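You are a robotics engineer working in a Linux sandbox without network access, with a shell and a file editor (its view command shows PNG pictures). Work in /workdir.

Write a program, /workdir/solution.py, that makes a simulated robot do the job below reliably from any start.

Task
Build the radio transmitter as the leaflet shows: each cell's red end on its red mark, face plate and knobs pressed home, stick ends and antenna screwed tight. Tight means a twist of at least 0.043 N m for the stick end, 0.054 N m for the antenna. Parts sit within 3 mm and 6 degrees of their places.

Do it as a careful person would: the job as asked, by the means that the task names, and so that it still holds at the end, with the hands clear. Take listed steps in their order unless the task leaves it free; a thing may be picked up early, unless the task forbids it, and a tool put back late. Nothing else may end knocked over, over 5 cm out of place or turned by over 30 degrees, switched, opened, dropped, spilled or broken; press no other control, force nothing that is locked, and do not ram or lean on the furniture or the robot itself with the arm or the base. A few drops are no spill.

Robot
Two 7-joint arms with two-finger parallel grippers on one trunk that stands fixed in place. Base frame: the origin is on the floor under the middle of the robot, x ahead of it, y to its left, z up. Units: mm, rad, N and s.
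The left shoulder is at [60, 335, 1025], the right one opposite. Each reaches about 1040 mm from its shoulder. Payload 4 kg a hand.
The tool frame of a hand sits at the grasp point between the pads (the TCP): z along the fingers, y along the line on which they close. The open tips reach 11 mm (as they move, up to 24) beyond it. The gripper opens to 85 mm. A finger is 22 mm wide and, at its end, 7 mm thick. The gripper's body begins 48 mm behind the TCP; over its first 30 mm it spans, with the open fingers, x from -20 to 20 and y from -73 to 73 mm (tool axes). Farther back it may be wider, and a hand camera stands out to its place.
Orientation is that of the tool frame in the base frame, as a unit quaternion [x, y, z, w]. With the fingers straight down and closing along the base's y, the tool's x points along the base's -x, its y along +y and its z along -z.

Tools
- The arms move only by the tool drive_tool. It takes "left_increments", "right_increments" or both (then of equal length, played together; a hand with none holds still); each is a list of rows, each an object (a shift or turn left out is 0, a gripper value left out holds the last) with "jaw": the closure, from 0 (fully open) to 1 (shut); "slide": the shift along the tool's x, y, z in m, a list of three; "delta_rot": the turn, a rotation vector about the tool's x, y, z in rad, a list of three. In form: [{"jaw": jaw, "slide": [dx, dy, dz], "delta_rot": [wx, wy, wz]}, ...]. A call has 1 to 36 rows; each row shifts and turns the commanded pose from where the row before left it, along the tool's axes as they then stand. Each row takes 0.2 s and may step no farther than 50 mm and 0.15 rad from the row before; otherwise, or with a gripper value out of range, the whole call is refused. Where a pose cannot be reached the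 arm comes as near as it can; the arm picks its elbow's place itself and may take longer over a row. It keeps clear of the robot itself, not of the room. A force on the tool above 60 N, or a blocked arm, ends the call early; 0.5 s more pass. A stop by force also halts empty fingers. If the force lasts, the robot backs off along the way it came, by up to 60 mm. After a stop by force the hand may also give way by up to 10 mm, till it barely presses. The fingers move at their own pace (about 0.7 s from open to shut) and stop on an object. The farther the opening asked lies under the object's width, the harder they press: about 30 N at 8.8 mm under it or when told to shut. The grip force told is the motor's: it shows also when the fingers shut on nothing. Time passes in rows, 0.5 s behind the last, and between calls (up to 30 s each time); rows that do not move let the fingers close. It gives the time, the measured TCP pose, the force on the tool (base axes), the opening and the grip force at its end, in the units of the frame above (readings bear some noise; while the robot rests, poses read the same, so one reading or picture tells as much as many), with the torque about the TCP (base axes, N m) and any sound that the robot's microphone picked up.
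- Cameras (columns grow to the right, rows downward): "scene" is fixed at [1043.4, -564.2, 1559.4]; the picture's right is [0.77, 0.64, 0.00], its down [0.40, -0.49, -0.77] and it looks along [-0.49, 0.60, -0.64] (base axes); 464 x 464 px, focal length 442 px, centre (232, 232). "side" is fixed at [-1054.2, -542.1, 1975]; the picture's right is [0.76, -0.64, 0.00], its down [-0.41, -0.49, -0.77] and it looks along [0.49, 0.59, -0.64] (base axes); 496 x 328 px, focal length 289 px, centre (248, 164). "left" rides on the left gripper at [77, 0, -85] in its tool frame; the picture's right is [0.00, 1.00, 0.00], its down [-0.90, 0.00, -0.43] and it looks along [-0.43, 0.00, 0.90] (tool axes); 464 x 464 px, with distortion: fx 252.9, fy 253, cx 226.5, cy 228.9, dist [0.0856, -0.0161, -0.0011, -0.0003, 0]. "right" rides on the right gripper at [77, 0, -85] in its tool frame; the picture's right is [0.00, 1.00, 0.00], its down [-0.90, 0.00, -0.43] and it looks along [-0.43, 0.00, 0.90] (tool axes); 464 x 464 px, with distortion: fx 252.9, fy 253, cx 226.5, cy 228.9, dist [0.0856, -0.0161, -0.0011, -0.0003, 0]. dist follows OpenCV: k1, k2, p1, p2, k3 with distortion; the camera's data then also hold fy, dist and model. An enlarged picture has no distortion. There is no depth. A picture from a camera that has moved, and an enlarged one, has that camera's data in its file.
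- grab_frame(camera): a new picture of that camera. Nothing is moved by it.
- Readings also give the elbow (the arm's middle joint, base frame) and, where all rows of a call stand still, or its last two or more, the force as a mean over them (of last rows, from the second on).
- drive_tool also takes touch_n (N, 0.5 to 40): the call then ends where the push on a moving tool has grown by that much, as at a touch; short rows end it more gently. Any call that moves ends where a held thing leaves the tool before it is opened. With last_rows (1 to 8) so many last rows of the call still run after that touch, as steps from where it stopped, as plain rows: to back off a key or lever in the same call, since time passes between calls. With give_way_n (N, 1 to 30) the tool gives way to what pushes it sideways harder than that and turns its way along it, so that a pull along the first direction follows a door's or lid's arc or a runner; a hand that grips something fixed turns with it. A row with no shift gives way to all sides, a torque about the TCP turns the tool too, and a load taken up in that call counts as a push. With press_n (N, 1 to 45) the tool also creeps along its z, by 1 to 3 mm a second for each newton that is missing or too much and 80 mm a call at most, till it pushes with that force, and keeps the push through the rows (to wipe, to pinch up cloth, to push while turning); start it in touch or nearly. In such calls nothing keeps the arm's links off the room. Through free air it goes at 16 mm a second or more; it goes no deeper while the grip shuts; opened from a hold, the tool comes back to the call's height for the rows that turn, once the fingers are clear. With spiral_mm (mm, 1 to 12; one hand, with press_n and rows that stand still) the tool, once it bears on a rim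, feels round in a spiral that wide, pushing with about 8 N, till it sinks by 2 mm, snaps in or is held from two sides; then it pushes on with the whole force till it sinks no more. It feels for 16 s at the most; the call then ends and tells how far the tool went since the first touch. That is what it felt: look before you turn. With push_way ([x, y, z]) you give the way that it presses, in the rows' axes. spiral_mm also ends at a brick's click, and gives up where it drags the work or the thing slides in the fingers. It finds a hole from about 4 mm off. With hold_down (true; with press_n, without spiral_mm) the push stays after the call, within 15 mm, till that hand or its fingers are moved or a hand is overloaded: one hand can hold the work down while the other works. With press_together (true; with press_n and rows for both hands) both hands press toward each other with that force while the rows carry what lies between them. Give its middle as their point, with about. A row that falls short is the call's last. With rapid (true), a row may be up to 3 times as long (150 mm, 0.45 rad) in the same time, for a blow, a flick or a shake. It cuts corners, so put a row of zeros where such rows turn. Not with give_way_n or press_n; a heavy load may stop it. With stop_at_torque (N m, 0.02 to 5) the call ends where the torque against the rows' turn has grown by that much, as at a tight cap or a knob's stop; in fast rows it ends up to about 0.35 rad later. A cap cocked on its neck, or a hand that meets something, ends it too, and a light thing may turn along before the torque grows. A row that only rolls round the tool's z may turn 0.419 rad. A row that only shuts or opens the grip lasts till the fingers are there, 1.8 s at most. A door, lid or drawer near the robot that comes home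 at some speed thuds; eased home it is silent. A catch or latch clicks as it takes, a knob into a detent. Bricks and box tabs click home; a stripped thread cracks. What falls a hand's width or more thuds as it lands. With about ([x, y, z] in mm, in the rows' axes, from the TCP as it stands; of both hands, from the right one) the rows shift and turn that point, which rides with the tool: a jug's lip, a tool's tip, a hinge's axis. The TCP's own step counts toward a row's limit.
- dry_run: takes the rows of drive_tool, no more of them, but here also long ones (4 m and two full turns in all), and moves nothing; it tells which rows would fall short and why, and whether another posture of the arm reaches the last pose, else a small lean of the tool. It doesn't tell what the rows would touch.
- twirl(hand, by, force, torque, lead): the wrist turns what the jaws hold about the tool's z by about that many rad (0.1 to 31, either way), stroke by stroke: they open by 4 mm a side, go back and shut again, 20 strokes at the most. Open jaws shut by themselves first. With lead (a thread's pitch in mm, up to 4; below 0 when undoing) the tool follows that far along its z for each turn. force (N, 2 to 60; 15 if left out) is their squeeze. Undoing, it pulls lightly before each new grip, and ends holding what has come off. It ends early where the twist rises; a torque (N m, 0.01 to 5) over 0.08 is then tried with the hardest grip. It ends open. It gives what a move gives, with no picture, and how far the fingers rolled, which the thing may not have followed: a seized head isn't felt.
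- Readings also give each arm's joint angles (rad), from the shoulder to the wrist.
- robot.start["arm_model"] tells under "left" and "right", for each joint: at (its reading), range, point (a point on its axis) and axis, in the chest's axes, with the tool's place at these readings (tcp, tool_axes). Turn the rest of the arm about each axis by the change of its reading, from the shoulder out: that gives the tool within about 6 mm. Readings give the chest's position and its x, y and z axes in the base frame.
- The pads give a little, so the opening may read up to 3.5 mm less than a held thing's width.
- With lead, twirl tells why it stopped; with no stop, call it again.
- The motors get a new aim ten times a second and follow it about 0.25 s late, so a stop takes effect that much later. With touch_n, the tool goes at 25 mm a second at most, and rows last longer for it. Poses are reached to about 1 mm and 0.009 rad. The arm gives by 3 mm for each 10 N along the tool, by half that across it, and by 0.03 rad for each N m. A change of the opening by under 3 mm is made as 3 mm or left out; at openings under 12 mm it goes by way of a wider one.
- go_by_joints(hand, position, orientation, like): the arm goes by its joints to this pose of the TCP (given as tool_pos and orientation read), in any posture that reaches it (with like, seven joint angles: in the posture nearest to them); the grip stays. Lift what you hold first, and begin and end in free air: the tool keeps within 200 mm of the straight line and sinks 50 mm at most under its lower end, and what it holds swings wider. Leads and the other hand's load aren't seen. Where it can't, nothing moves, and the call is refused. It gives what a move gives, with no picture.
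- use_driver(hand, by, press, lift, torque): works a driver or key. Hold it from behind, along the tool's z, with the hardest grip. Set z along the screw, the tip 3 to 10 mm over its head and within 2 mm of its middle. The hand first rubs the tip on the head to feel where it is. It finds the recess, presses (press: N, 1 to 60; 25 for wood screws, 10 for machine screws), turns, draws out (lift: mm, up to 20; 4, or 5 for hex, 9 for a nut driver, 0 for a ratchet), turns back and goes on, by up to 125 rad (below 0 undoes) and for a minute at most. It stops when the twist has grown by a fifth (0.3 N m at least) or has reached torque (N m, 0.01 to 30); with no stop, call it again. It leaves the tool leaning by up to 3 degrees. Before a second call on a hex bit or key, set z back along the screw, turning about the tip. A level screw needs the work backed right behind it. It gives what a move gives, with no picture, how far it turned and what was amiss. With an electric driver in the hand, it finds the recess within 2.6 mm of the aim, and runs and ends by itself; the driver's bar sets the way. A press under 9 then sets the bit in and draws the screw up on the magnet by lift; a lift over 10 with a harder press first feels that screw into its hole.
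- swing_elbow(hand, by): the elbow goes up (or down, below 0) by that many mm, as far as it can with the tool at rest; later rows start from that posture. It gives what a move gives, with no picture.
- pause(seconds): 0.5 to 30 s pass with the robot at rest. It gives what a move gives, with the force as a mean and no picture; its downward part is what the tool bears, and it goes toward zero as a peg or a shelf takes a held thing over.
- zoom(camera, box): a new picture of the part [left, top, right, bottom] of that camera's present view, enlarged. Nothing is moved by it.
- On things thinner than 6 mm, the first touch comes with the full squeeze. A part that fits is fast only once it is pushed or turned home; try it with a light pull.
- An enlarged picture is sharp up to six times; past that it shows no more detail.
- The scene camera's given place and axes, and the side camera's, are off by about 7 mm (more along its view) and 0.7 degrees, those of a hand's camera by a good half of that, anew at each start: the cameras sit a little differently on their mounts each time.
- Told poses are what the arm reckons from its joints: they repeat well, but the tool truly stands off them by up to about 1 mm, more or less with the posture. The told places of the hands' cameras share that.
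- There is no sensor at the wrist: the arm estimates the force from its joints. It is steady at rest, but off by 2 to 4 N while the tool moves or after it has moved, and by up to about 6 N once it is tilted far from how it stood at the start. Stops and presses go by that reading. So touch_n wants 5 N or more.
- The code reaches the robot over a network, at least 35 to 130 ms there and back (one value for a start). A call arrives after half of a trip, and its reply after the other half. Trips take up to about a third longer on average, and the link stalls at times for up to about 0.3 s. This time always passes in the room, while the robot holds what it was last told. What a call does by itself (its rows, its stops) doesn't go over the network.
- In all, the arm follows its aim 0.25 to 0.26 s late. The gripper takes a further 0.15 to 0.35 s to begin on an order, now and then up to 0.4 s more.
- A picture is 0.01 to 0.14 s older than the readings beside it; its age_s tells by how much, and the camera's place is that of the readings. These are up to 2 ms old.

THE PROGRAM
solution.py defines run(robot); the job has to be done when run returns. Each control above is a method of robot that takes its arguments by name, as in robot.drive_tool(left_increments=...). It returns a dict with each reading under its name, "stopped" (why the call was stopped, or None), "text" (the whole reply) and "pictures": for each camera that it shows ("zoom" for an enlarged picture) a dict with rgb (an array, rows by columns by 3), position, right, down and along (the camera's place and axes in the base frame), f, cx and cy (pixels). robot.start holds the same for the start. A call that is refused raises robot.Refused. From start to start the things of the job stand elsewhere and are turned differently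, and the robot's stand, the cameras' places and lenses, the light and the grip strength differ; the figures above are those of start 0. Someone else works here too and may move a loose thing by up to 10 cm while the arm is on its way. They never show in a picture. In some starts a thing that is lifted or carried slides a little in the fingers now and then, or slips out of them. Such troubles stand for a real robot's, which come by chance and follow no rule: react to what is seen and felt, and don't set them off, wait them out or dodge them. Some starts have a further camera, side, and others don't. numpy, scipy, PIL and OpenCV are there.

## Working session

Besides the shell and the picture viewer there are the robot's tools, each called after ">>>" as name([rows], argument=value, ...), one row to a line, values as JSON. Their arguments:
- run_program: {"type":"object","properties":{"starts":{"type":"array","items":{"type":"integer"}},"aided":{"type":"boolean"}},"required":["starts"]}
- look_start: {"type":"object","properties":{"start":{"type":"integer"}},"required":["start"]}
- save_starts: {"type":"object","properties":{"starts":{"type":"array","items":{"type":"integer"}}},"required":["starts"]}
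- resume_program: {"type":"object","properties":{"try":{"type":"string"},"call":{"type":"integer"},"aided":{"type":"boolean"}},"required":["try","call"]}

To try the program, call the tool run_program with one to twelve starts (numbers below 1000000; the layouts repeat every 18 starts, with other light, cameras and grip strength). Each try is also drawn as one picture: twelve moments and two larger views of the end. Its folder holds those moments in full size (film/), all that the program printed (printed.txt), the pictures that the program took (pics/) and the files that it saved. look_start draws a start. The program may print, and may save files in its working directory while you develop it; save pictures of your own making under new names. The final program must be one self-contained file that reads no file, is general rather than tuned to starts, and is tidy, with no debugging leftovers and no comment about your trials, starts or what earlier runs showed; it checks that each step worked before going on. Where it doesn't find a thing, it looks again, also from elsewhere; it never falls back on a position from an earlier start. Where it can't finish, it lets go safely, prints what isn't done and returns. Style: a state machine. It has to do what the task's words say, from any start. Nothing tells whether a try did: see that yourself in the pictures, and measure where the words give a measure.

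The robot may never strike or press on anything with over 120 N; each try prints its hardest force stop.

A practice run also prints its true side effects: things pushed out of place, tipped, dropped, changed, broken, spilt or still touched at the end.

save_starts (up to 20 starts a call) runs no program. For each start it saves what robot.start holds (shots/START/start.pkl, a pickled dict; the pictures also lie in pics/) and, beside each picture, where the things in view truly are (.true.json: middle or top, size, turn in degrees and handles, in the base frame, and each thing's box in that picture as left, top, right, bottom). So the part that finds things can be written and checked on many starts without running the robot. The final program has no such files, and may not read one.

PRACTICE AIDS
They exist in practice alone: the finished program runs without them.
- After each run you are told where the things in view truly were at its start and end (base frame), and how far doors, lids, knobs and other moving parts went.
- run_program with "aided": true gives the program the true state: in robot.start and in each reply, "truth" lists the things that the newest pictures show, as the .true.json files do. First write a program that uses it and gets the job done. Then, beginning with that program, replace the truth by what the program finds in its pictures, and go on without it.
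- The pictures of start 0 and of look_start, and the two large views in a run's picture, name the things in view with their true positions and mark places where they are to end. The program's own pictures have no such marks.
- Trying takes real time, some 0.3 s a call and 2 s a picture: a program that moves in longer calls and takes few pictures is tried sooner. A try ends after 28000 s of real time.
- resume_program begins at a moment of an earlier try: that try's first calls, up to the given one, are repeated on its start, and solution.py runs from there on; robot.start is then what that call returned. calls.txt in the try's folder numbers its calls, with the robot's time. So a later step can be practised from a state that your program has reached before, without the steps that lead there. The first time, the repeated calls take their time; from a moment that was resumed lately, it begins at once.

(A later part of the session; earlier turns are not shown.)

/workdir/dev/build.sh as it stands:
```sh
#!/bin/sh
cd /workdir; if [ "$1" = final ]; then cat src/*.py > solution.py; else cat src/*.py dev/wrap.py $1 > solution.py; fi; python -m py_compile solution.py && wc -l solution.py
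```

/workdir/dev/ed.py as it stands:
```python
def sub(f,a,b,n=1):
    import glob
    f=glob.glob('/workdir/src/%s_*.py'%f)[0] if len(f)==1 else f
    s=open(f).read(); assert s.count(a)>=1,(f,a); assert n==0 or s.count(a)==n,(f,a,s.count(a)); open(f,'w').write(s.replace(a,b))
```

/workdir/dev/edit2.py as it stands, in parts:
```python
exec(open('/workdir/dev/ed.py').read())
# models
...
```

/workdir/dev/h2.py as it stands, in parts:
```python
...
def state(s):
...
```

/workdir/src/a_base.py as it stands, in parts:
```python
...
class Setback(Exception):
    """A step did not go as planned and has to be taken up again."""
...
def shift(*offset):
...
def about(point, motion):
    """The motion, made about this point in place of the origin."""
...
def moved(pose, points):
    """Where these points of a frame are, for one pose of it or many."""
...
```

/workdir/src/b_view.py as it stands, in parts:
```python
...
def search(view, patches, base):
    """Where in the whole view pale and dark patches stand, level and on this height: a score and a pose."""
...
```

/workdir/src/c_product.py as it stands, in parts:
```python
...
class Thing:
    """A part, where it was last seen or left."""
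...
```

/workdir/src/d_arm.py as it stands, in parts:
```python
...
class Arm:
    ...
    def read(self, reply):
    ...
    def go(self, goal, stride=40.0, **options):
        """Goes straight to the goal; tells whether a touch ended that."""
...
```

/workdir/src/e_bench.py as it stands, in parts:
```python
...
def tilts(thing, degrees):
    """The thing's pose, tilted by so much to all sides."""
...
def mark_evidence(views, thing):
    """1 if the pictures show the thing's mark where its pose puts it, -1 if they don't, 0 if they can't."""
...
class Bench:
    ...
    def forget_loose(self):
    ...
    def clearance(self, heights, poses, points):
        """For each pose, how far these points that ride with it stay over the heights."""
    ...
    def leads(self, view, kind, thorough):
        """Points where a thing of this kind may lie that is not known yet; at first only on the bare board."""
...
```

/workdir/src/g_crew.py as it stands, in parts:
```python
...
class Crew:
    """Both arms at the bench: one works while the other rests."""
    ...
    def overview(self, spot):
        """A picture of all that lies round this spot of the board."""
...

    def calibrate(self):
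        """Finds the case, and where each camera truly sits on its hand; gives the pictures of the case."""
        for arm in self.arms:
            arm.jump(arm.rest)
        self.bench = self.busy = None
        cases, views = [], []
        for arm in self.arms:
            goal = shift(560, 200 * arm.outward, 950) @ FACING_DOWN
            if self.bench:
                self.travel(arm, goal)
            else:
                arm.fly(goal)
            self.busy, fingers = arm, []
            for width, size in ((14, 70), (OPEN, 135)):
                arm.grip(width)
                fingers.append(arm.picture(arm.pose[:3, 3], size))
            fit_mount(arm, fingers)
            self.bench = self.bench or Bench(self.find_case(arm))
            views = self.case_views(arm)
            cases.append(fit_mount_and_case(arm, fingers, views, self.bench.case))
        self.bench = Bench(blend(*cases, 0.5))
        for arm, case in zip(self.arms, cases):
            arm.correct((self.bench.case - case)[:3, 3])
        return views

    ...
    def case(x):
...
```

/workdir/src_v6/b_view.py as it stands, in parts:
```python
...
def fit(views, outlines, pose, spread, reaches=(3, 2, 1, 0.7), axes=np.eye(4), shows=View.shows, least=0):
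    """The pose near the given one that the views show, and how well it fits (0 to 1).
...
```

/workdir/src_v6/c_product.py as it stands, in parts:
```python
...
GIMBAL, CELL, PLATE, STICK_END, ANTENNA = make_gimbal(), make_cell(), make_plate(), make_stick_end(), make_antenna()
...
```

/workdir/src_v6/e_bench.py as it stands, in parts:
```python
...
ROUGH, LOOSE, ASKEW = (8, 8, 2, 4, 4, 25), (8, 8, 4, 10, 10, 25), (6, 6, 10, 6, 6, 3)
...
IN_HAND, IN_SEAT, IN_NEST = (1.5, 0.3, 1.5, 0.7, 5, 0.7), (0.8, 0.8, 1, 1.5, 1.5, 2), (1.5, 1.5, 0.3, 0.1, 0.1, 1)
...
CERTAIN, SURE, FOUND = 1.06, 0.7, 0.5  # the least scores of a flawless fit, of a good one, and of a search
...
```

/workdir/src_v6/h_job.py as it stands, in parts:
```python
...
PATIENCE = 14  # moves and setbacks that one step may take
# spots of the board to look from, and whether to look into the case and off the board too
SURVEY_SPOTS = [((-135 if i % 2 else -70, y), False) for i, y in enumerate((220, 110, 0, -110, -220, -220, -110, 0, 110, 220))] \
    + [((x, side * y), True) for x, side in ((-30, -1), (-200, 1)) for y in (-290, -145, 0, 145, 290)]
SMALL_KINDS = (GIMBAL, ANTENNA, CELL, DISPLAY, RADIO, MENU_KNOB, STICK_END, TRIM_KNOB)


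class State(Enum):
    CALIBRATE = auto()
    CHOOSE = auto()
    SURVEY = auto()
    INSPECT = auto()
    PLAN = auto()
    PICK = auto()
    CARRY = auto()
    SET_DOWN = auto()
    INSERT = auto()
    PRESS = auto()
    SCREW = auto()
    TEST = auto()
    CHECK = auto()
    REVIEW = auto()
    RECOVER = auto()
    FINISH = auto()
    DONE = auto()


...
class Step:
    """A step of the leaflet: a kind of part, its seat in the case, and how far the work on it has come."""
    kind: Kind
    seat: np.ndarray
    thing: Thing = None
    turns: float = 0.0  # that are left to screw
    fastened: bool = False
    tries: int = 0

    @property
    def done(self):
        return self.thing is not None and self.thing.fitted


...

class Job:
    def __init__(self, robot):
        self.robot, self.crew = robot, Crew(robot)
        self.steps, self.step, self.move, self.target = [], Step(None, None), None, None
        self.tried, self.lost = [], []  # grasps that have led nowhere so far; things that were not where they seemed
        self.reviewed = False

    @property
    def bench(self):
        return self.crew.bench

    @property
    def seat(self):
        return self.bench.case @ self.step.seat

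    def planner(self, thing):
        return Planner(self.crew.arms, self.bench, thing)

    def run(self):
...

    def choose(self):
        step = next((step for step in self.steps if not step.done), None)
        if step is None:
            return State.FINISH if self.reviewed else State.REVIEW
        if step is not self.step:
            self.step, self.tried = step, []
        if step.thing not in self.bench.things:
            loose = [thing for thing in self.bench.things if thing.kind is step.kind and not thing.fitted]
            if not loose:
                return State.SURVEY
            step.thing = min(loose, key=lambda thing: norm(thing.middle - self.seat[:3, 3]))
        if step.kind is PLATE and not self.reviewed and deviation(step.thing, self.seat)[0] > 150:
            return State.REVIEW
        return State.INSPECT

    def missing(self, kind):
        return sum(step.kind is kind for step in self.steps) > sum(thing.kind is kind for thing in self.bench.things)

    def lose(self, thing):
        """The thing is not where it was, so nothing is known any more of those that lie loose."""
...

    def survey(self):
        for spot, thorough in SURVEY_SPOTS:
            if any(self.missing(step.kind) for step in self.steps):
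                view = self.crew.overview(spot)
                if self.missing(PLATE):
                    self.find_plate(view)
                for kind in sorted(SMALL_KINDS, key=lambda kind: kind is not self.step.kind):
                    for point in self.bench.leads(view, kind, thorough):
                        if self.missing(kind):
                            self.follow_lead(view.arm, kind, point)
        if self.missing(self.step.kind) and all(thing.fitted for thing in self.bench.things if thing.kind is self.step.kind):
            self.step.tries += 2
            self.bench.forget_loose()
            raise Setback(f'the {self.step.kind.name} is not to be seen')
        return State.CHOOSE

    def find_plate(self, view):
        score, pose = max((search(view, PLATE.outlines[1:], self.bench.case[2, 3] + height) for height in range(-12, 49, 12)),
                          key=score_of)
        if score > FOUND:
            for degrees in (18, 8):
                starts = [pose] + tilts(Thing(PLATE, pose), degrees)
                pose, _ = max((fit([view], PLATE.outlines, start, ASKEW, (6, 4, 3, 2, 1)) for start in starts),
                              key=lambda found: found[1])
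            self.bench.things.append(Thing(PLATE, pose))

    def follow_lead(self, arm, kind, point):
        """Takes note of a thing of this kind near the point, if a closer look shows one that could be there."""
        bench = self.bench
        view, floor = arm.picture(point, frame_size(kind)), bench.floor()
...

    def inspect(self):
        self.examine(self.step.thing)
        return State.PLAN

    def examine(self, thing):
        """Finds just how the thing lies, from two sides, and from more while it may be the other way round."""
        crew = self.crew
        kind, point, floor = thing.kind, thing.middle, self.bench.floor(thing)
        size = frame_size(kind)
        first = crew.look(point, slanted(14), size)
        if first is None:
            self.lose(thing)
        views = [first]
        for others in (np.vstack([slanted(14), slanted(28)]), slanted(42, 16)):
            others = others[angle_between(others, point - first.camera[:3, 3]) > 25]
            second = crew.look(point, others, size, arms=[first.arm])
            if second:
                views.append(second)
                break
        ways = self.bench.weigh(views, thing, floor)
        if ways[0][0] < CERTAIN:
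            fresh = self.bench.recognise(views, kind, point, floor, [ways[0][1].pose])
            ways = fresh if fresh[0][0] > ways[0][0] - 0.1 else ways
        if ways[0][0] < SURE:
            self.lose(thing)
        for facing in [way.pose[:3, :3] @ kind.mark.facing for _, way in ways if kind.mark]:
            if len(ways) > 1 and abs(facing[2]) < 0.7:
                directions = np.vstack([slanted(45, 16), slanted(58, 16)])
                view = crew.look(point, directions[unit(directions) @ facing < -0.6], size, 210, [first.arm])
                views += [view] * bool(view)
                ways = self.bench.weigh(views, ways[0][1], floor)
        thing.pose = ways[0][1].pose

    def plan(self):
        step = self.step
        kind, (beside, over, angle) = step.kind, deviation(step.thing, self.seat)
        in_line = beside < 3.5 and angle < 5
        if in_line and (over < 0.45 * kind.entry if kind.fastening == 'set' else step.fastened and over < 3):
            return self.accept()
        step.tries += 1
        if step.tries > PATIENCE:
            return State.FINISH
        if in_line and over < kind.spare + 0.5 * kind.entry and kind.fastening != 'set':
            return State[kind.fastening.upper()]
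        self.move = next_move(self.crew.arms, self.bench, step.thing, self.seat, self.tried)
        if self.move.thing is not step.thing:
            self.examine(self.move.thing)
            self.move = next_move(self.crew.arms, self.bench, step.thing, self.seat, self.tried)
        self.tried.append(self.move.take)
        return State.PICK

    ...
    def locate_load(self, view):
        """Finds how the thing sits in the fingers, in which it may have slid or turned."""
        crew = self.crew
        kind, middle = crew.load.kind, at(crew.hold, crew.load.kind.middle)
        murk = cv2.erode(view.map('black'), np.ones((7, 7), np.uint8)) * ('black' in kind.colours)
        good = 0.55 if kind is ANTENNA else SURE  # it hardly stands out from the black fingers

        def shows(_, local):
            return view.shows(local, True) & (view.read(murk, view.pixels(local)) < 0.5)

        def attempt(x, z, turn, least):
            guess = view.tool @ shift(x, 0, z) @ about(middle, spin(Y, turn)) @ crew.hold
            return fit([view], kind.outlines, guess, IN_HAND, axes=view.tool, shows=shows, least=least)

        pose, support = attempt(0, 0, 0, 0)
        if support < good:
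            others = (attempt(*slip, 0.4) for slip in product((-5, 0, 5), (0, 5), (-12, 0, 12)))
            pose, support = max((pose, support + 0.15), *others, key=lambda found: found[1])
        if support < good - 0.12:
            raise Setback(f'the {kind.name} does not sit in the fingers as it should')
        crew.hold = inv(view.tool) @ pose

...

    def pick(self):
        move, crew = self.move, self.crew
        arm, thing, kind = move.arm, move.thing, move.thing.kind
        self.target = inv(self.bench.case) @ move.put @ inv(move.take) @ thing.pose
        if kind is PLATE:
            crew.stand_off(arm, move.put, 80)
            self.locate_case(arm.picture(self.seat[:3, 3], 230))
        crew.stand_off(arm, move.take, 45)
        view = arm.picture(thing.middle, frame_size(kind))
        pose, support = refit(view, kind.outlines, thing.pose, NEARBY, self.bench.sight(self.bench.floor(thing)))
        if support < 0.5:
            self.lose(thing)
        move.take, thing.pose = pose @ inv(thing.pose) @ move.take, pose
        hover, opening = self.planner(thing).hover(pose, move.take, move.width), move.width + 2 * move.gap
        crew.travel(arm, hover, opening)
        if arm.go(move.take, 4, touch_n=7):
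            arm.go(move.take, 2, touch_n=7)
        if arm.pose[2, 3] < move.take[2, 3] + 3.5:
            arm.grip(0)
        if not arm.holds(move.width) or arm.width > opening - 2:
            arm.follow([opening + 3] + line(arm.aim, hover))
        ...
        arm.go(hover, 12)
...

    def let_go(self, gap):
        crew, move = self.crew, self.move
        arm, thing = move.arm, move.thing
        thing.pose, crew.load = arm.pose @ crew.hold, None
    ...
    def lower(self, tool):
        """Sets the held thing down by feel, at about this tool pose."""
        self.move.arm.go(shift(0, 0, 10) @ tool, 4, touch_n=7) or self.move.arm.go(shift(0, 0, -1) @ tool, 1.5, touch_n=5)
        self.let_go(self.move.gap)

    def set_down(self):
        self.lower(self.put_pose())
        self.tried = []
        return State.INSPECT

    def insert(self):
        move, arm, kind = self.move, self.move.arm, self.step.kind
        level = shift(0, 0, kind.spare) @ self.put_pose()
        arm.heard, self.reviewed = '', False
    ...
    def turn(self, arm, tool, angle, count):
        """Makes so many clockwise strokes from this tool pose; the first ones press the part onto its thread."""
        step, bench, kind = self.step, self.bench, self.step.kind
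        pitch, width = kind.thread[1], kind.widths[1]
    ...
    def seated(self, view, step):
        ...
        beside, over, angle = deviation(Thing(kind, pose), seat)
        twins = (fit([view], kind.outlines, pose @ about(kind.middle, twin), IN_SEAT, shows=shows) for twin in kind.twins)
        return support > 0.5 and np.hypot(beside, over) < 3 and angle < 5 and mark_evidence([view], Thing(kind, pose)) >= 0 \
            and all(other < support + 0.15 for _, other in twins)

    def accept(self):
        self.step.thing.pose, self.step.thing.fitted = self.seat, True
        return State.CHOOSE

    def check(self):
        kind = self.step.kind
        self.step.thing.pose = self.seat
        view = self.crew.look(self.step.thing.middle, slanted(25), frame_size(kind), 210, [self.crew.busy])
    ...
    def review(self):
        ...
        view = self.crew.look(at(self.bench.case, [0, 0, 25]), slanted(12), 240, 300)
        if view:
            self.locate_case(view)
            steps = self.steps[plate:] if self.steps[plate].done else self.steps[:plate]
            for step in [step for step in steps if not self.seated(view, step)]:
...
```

```bash
cd /workdir; python - <<'E'
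exec(open('/workdir/dev/ed.py').read())
sub('h','''# spots of the board to look from, and whether to look into the case and off the board too
SURVEY_SPOTS = [((-135 if i % 2 else -70, y), False) for i, y in enumerate((220, 110, 0, -110, -220, -220, -110, 0, 110, 220))] \\
    + [((x, side * y), True) for x, side in ((-30, -1), (-200, 1)) for y in (-290, -145, 0, 145, 290)]
''','''# spots of the board to look from: first at the bare board, then into the case and off the board too
FIRST_SPOTS = list(zip((-70, -135) * 5, (220, 110, 0, -110, -220, -220, -110, 0, 110, 220)))
FURTHER_SPOTS = [(x, side * y) for x, side in ((-30, -1), (-200, 1)) for y in (-290, -145, 0, 145, 290)]
''')
sub('h','''class State(Enum):
    CALIBRATE = auto()
''','''class State(Enum):
    """Each state is the method of Job by the same name, which gives the next state."""
    CALIBRATE = auto()
''')
sub('h','''    thing: Thing = None
    turns: float = 0.0  # that are left to screw
    fastened: bool = False
''','''    thing: Thing = None
    turns: float = 0.0      # that are left to screw
    fastened: bool = False  # let go in its seat, snapped in or screwed tight
''')
sub('h','''class Job:
    def __init__(self, robot):
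        self.robot, self.crew = robot, Crew(robot)
        self.steps, self.step, self.move, self.target = [], Step(None, None), None, None
        self.tried, self.lost = [], []  # grasps that have led nowhere so far; things that were not where they seemed
        self.reviewed = False
''','''class Job:
    """The state machine. A setback in any state leads to RECOVER, and too many in one step to FINISH."""

    def __init__(self, robot):
        self.robot, self.crew = robot, Crew(robot)
        self.steps, self.step = [], Step(None, None)
        self.move = self.target = None  # the present move, and where in the case's frame its thing is to go
        self.tried = []                 # grasps that have led nowhere so far
        self.lost = []                  # things that were not where they seemed
        self.reviewed = False
''')
sub('h','''    def calibrate(self):
''','''    def calibrate(self):
        """Finds the case and its red marks, and lays down the steps."""
''')
sub('h','''    def choose(self):
''','''    def choose(self):
        """Takes up the first step that is not done, and a loose part for it."""
''')
sub('h','''    def missing(self, kind):
        return sum(step.kind is kind for step in self.steps) > sum(thing.kind is kind for thing in self.bench.things)
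''','''    def missing(self, kind):
        """Whether fewer things of this kind are known than the steps need."""
        return sum(step.kind is kind for step in self.steps) > sum(thing.kind is kind for thing in self.bench.things)
''')
sub('h','''    def survey(self):
        for spot, thorough in SURVEY_SPOTS:
            if any(self.missing(step.kind) for step in self.steps):
                view = self.crew.overview(spot)
                if self.missing(PLATE):
                    self.find_plate(view)
                for kind in sorted(SMALL_KINDS, key=lambda kind: kind is not self.step.kind):
                    for point in self.bench.leads(view, kind, thorough):
                        if self.missing(kind):
                            self.follow_lead(view.arm, kind, point)
        if self.missing(self.step.kind) and all(thing.fitted for thing in self.bench.things if thing.kind is self.step.kind):
            self.step.tries += 2
            self.bench.forget_loose()
            raise Setback(f'the {self.step.kind.name} is not to be seen')
        return State.CHOOSE

    def find_plate(self, view):
        score, pose = max((search(view, PLATE.outlines[1:], self.bench.case[2, 3] + height) for height in range(-12, 49, 12)),
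                          key=score_of)
        if score > FOUND:
            for degrees in (18, 8):
                starts = [pose] + tilts(Thing(PLATE, pose), degrees)
                pose, _ = max((fit([view], PLATE.outlines, start, ASKEW, (6, 4, 3, 2, 1)) for start in starts),
                              key=lambda found: found[1])
''','''    def survey(self):
        """Looks from one spot after another, till all parts are known."""
        wanted = self.step.kind
        for spot in FIRST_SPOTS + FURTHER_SPOTS:
            if not any(self.missing(step.kind) for step in self.steps):
                break
            view = self.crew.overview(spot)
            if self.missing(PLATE):
                self.find_plate(view)
            for kind in sorted(SMALL_KINDS, key=lambda kind: kind is not wanted):
                for point in self.bench.leads(view, kind, thorough=spot in FURTHER_SPOTS):
                    if self.missing(kind):
                        self.follow_lead(view.arm, kind, point)
        if self.missing(wanted) and all(thing.fitted for thing in self.bench.things if thing.kind is wanted):
            self.step.tries += 2
            self.bench.forget_loose()
            raise Setback(f'the {wanted.name} is not to be seen')
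        return State.CHOOSE

    def find_plate(self, view):
        """Takes note of the plate, if the view shows its window and holes."""
        heights = self.bench.case[2, 3] + np.arange(-12, 49, 12)
        score, pose = max((search(view, PLATE.outlines[1:], height) for height in heights), key=score_of)
        if score > FOUND:
            for degrees in (18, 8):
                starts = [pose] + tilts(Thing(PLATE, pose), degrees)
                fits = (fit([view], PLATE.outlines, start, ASKEW, (6, 4, 3, 2, 1)) for start in starts)
                pose, _ = max(fits, key=support_of)
''')
sub('h','''        if score * shown > SURE + min(doubt, 0.3) and bench.clearance(floor, thing.pose, (kind.points + kind.middle) / 2) > -6 \\
                and all(norm(thing.middle - other.middle) > 10 for other in bench.things):
''','''        has_room = bench.clearance(floor, thing.pose, (kind.points + kind.middle) / 2) > -6 \\
            and all(norm(thing.middle - other.middle) > 10 for other in bench.things)
        if has_room and score * shown > SURE + min(doubt, 0.3):
''')
sub('h','''    def inspect(self):
''','''    def inspect(self):
        """Has a close look at the step's part."""
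''')
sub('h','''                views += [view] * bool(view)
''','''                if view:
                    views.append(view)
''')
sub('h','''    def plan(self):
''','''    def plan(self):
        """Goes on from how the part lies: it is in its seat, on it and to be fastened, or to be moved."""
''')
sub('h',"*others, key=lambda found: found[1])","*others, key=support_of)")
sub('h','''    def pick(self):
''','''    def pick(self):
        """Looks once more at the thing, takes it and lifts it."""
''')
sub('h','''    def let_go(self, gap):
''','''    def let_go(self, gap):
        """Opens the fingers by this gap, and lifts them off the thing."""
''')
sub('h','''        self.move.arm.go(shift(0, 0, 10) @ tool, 4, touch_n=7) or self.move.arm.go(shift(0, 0, -1) @ tool, 1.5, touch_n=5)
''','''        arm = self.move.arm
        if not arm.go(shift(0, 0, 10) @ tool, 4, touch_n=7):
            arm.go(shift(0, 0, -1) @ tool, 1.5, touch_n=5)
''')
sub('h','''    def set_down(self):
''','''    def set_down(self):
        """Leaves the thing at its stop on the board."""
''')
sub('h','''    def insert(self):
''','''    def insert(self):
        """Lowers the part into its seat, feels round for that if it bears on a rim, and presses a push fit home."""
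''')
sub('h',"step, bench, kind = self.step, self.bench, self.step.kind","step, kind = self.step, self.step.kind")
sub('h','''        twins = (fit([view], kind.outlines, pose @ about(kind.middle, twin), IN_SEAT, shows=shows) for twin in kind.twins)
        return support > 0.5 and np.hypot(beside, over) < 3 and angle < 5 and mark_evidence([view], Thing(kind, pose)) >= 0 \\
            and all(other < support + 0.15 for _, other in twins)

    def accept(self):
''','''        if support <= 0.5 or np.hypot(beside, over) >= 3 or angle >= 5 or mark_evidence([view], Thing(kind, pose)) < 0:
            return False
        twins = (pose @ about(kind.middle, twin) for twin in kind.twins)
        return all(support_of(fit([view], kind.outlines, twin, IN_SEAT, shows=shows)) < support + 0.15
                   for twin in twins)

    def accept(self):
        """Counts the step as done."""
''')
sub('h','''    def check(self):
''','''    def check(self):
        """Looks whether the part sits in its place now that the hand is clear of it."""
''')
E
dev/build.sh final; awk 'length>120{print FILENAME":"FNR": "$0}' src/*.py; cat bench/same/v6.txt
```

```text
2125 solution.py
diverged at 200: drive_tool vs zoom
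029_start108 200
pick: the right arm stopped in row 7 (right hand): the held thing left the tool; the commanded pose is now the measured one
recover: the antenna is not where it was
diverged at 149: drive_tool vs zoom
029_start114 149
```

```bash
cd /workdir && ls bench/same/ && cat bench/same/v6.txt; ps aux | grep -c "same.py"; cat dev/same.py; cat dev/cmp.py; cat dev/build.sh
```

```text
v6.txt
v6_029_start108.pkl
v6_029_start111.pkl
v6_029_start112.pkl
v6_029_start114.pkl
diverged at 200: drive_tool vs zoom
029_start108 200
pick: the right arm stopped in row 7 (right hand): the held thing left the tool; the commanded pose is now the measured one
recover: the antenna is not where it was
diverged at 149: drive_tool vs zoom
029_start114 149
diverged at 65: go_by_joints vs drive_tool
029_start111 65
diverged at 117: zoom vs drive_tool
029_start112 117
1
# same.py SRCDIR RUN OUT : replays a recorded run on a source tree and dumps the calls that it makes
import sys,glob,pickle,re,io,contextlib
src,run_dir,out=sys.argv[1:4]
exec(open('/workdir/dev/replay.py').read().split('def show')[0])
G={}
import types; M=types.ModuleType('sol'); sys.modules['sol']=M
exec(compile(''.join(open(f).read() for f in sorted(glob.glob(src+'/*.py'))),'sol','exec'),M.__dict__)
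import cv2,numpy as np
calls=[]
class Spy(Fake):
    def __getattr__(s,name):
        f=Fake.__getattr__(s,name)
        def call(**kw): calls.append((name,kw)); return f(**kw)
        return call
try: M.run(Spy('/workdir/runs/'+run_dir))
except Done as e: print(e)
pickle.dump(calls,open(out,'wb')); print(run_dir,len(calls))
import sys,pickle,numpy as np
def flat(x):
    if isinstance(x,dict): return [v for k in sorted(x) for v in flat(x[k])]
    if isinstance(x,(list,tuple)): return [v for y in x for v in flat(y)]
    return [] if isinstance(x,str) else [float(x)]
a,b=(pickle.load(open(f,'rb')) for f in sys.argv[1:3])
for i,((n,k),(m,l)) in enumerate(zip(a,b)):
    x,y=flat(k),flat(l)
    if n!=m or sorted(k)!=sorted(l) or len(x)!=len(y) or abs(np.subtract(x,y)).max()>1e-5: print('differ at',i+1,n,m,len(x),len(y),len(x)==len(y) and abs(np.subtract(x,y)).max()); break
else: print('same',len(a),len(b))
#!/bin/sh
cd /workdir; if [ "$1" = final ]; then cat src/*.py > solution.py; else cat src/*.py dev/wrap.py $1 > solution.py; fi; python -m py_compile solution.py && wc -l solution.py
```

```bash
cd /workdir && cat dev/wrap.py; wc -l src/*; cat dev/dropper.py
```

```text
# ================= dev only
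import pickle, time, traceback
np.set_printoptions(precision=1, suppress=True, linewidth=220)
class Dev:
    log=None; time=0; truth=[]; hook=None; calls=0; replay=False
def L(*a):
    print(*a, file=Dev.log, flush=True)
def D(p): return '%s y%.1f t%.1f'%(p[:3,3],np.degrees(np.arctan2(p[1,0],p[0,0])),angle_between(p[:3,2],Z))
def TR(kind,point):
    c=[t for t in Dev.truth or [] if kind.name in t['name']]
    if not c: return ''
    t=min(c,key=lambda t:norm(t['centre']-point)); return 'TRUE d%s y%.0f t%.0f'%(point-t['centre'],t['yaw'],t['tilt'])
class Recorder:
    def __init__(s,robot):
        s.r=robot; s.Refused=robot.Refused; s.start=robot.start; s.f=None if Dev.replay else open('rec.pkl','wb')
        if s.f: pickle.dump(dict(robot.start),s.f)
    def __getattr__(s,name):
        def call(**kw):
            Dev.calls+=1
            try: r=getattr(s.r,name)(**kw)
            except s.Refused as e:
                if s.f: pickle.dump((name,str(e)),s.f); s.f.flush()
                raise
            if s.f:
                q=dict(r); q['pictures']={k:dict(p,rgb=cv2.imencode('.png',p['rgb'])[1]) for k,p in (r.get('pictures') or {}).items()}
                pickle.dump((name,q),s.f); s.f.flush()
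            Dev.time=r.get('time',Dev.time)
            if r.get('truth'): Dev.truth=r['truth']
            Dev.last=r
            return r
        return call
def wrap(owner,name,after):
    f=owner[name] if isinstance(owner,dict) else getattr(owner,name)
    def g(*a,**k):
        r=f(*a,**k); after(r,*a,**k); return r
    if isinstance(owner,dict): owner[name]=g
    else: setattr(owner,name,g)
def state_logger(name):
    f=getattr(Job,name)
    def g(s):
        L('%s #%d t%.0f %s'%(name.upper(),Dev.calls,Dev.time,s.step.kind.name if s.step.kind else ''))
        try: return f(s)
        except Setback as e: L('  SETBACK',e); raise
        except Exception as e: L('  ERROR',traceback.format_exc()); raise
    setattr(Job,name,g)
for _s in State:
    if _s is not State.DONE: state_logger(_s.name.lower())
_follow=Arm.follow
def follow(s,steps,**o):
    goal=([p for p in steps if np.ndim(p)] or [s.aim])[-1]; h=s.heard
    try: return _follow(s,steps,**o)
    finally:
        r=Dev.last; ex=[l for l in r['text'].split('\n') if l and not l.startswith(('left_','right_','time','chest','left joints','right joints'))]
        L('    .%s n%d %s e%s a%.1f F%s w%.1f %s %s'%(s.side[0],len(steps),s.pose[:3,3],(s.pose-goal)[:3,3],np.degrees(norm(turn_of(inv(goal)@s.pose))),np.array(r.get(s.side+'_ft_force')),s.width,' '.join('%s=%s'%(k[:5],v) for k,v in o.items() if k!='push_way'),' | '.join(e[:70] if 'commanded pose now' in e else e[:200] for e in ex)))
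Arm.follow=follow
wrap(Arm,'jump',lambda r,s,*g:L('    .%s JUMP %s'%(s.side[0],s.pose[:3,3])))
G=globals()
def after_fit(r,views,outlines,pose,spread,*a,depth=2,**k):
    import sys
    who=sys._getframe(depth).f_code.co_name
    if who in('pick','locate_case','seated','attempt','flute_pattern'):
        c=np.vstack([o.points for o in outlines]).mean(0); kind=[q for q in SMALL_KINDS+(PLATE,) if q.outlines is outlines]
        L('   fit %s %s sup %.2f d%s r%s'%(who,kind[0].name if kind else 'case',r[1],at(r[0],c)-at(pose,c),np.degrees(turn_of(r[0]@inv(pose)))),TR(kind[0],at(r[0],kind[0].middle)) if kind else '')
        if Dev.hook: Dev.hook(who,views,outlines,r[0],k.get('shows',View.shows),r[1])
wrap(G,'fit',after_fit)
wrap(G,'refit',lambda r,view,outlines,pose,spread,shows:after_fit(r,[view],outlines,pose,spread,shows=shows,depth=3))
def after_ways(r,s,views,kind,*a):
    kind=getattr(kind,'kind',kind)
    L('   ways',kind.name,len(views),' ; '.join('%.2f %s'%(sc,D(shift(t.middle)@frame(t.pose[:3,:3],0))) for sc,t in r),TR(kind,r[0][1].middle))
    if Dev.hook: Dev.hook('ways',views,kind.outlines,r[0][1].pose,View.shows,r[0][0])
wrap(Bench,'weigh',after_ways)
wrap(G,'next_move',lambda m,*a:L('   move %s %s w%d gap%.1f c%.1f seat=%s lean %.0f>%.0f take%s put%s'%(m.thing.kind.name,m.arm.side,m.width,m.gap,m.cost,m.to_seat,angle_between(m.take[:3,2],-Z),angle_between(m.put[:3,2],-Z),m.take[:3,3],m.put[:3,3])))
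wrap(G,'fit_mount_and_case',lambda r,arm,f,v,g:L('   mount',arm.side,len(v),(inv(arm.told_mount)@arm.mount)[:3,3],np.degrees(turn_of(inv(arm.told_mount)@arm.mount)),'case',D(r),'bal',1/arm.balance))
wrap(Planner,'rise',lambda r,s,tools,*a:np.ndim(tools)==2 and L('   rise %.1f'%r))
wrap(G,'red_ends',lambda r,*a:L('   red',r))
def after_pattern(r,*a):
    L('   pattern corr %.2f peak %d'%(r@getattr(Dev,'pat',r),round(abs(np.fft.rfft(r,2000))[20:].argmax()*2*np.pi/2000/(1.8/99)+20*2*np.pi/2000/(1.8/99)))); Dev.pat=r
wrap(G,'flute_pattern',after_pattern)
def pack(view):
    a=view.arm
    return dict(rgb=cv2.imencode('.png',view.rgb.astype(np.uint8))[1],tool=view.tool,f=view.f,centre=view.centre,width=view.width,mount=a.mount,balance=a.balance,side=a.side)
def keep(who,s,views,load=None,**k):
    if Dev.replay: return
    with open('harvest.pkl','ab') as f: pickle.dump(dict(who=who,views=[pack(v) for v in views],case=s.case.copy(),board=s.board.copy(),things=[(t.kind.name,t.pose.copy(),t.fitted,t is load) for t in s.things],truth=Dev.truth,call=Dev.calls,**k),f)
wrap(Bench,'weigh',lambda r,s,views,thing,floor:len(views)>1 and keep('inspect',s,views,kind=thing.kind.name,start=thing.pose.copy(),res=[(a,t.pose.copy()) for a,t in r]))
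wrap(Bench,'recognise',lambda r,s,views,kind,point,floor,*a:len(views)==1 and keep('lead',s,views,kind=kind.name,point=point.copy(),res=[(a,t.pose.copy()) for a,t in r]))
wrap(Job,'find_plate',lambda r,s,view:keep('plate',s.bench,[view]))
_pm=possible_moves
def possible_moves(arms,bench,thing,seat,failures):
    keep('plan',bench,[],thing,seat=seat,failures=failures); return _pm(arms,bench,thing,seat,failures)
_run=run
def run(robot):
    Dev.log=Dev.log or open('log.txt','w'); t0=time.time()
    try: _run(Recorder(robot))
    finally: L('END t%.0f calls %d real %.0f cpu %.0f'%(Dev.time,Dev.calls,time.time()-t0,time.process_time()))
   138 src/a_base.py
   286 src/b_view.py
   170 src/c_product.py
   250 src/d_arm.py
   290 src/e_bench.py
   251 src/f_plan.py
   240 src/g_crew.py
   500 src/h_job.py
  2125 total

# ---- dev only: lets parts fall on their way, to practise recovery
_rng=np.random.default_rng(int(time.time()*1000)%2**31); _seen=set(); DROP_P=0.6
_carry=Job.carry
def _dropping(s):
    if id(s.step) not in _seen and s.move.to_seat:
        _seen.add(id(s.step))
        if _rng.random()<(0.3 if s.step.kind is PLATE else DROP_P): Dev.drop=s.move.width
    try: return _carry(s)
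    finally: Dev.drop=None
Job.carry=_dropping
_getattr=Recorder.__getattr__
def _ga(s,name):
    call=_getattr(s,name)
    def g(**kw):
        if name=='drive_tool' and getattr(Dev,'drop',None):
            key=[k for k in kw if k.endswith('increments')][0]; rows=kw[key]
            if len(rows)>2:
                i=int(_rng.integers(len(rows)//4,len(rows))); rows=[dict(r) for r in rows[:i+3]]
                rows[i]['jaw']=float(max(1-(Dev.drop+14)/85,0)); Dev.drop=None
                L('   DEV DROP at row',i,'of',len(kw[key]))
                r=dict(call(**{key:rows[:33]+[{'slide':[0,0,0]}]*3})); r['stopped']='dev drop'; return r
        return call(**kw)
    return g
Recorder.__getattr__=_ga
```

```bash
cd /workdir && (for n in 108 111; do python dev/same.py /workdir/src 029_start$n bench/same/new_$n.pkl; python dev/cmp.py bench/same/v6_029_start$n.pkl bench/same/new_$n.pkl; done > bench/same/n1.txt 2>&1 &
for n in 114 112; do python dev/same.py /workdir/src 029_start$n bench/same/new_$n.pkl; python dev/cmp.py bench/same/v6_029_start$n.pkl bench/same/new_$n.pkl; done > bench/same/n2.txt 2>&1; wait); cat bench/same/n1.txt bench/same/n2.txt
```

```text
diverged at 200: drive_tool vs zoom
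029_start108 200
same 200 200
diverged at 65: go_by_joints vs drive_tool
029_start111 65
same 65 65
pick: the right arm stopped in row 7 (right hand): the held thing left the tool; the commanded pose is now the measured one
recover: the antenna is not where it was
diverged at 149: drive_tool vs zoom
029_start114 149
same 149 149
diverged at 117: zoom vs drive_tool
029_start112 117
same 117 117
```

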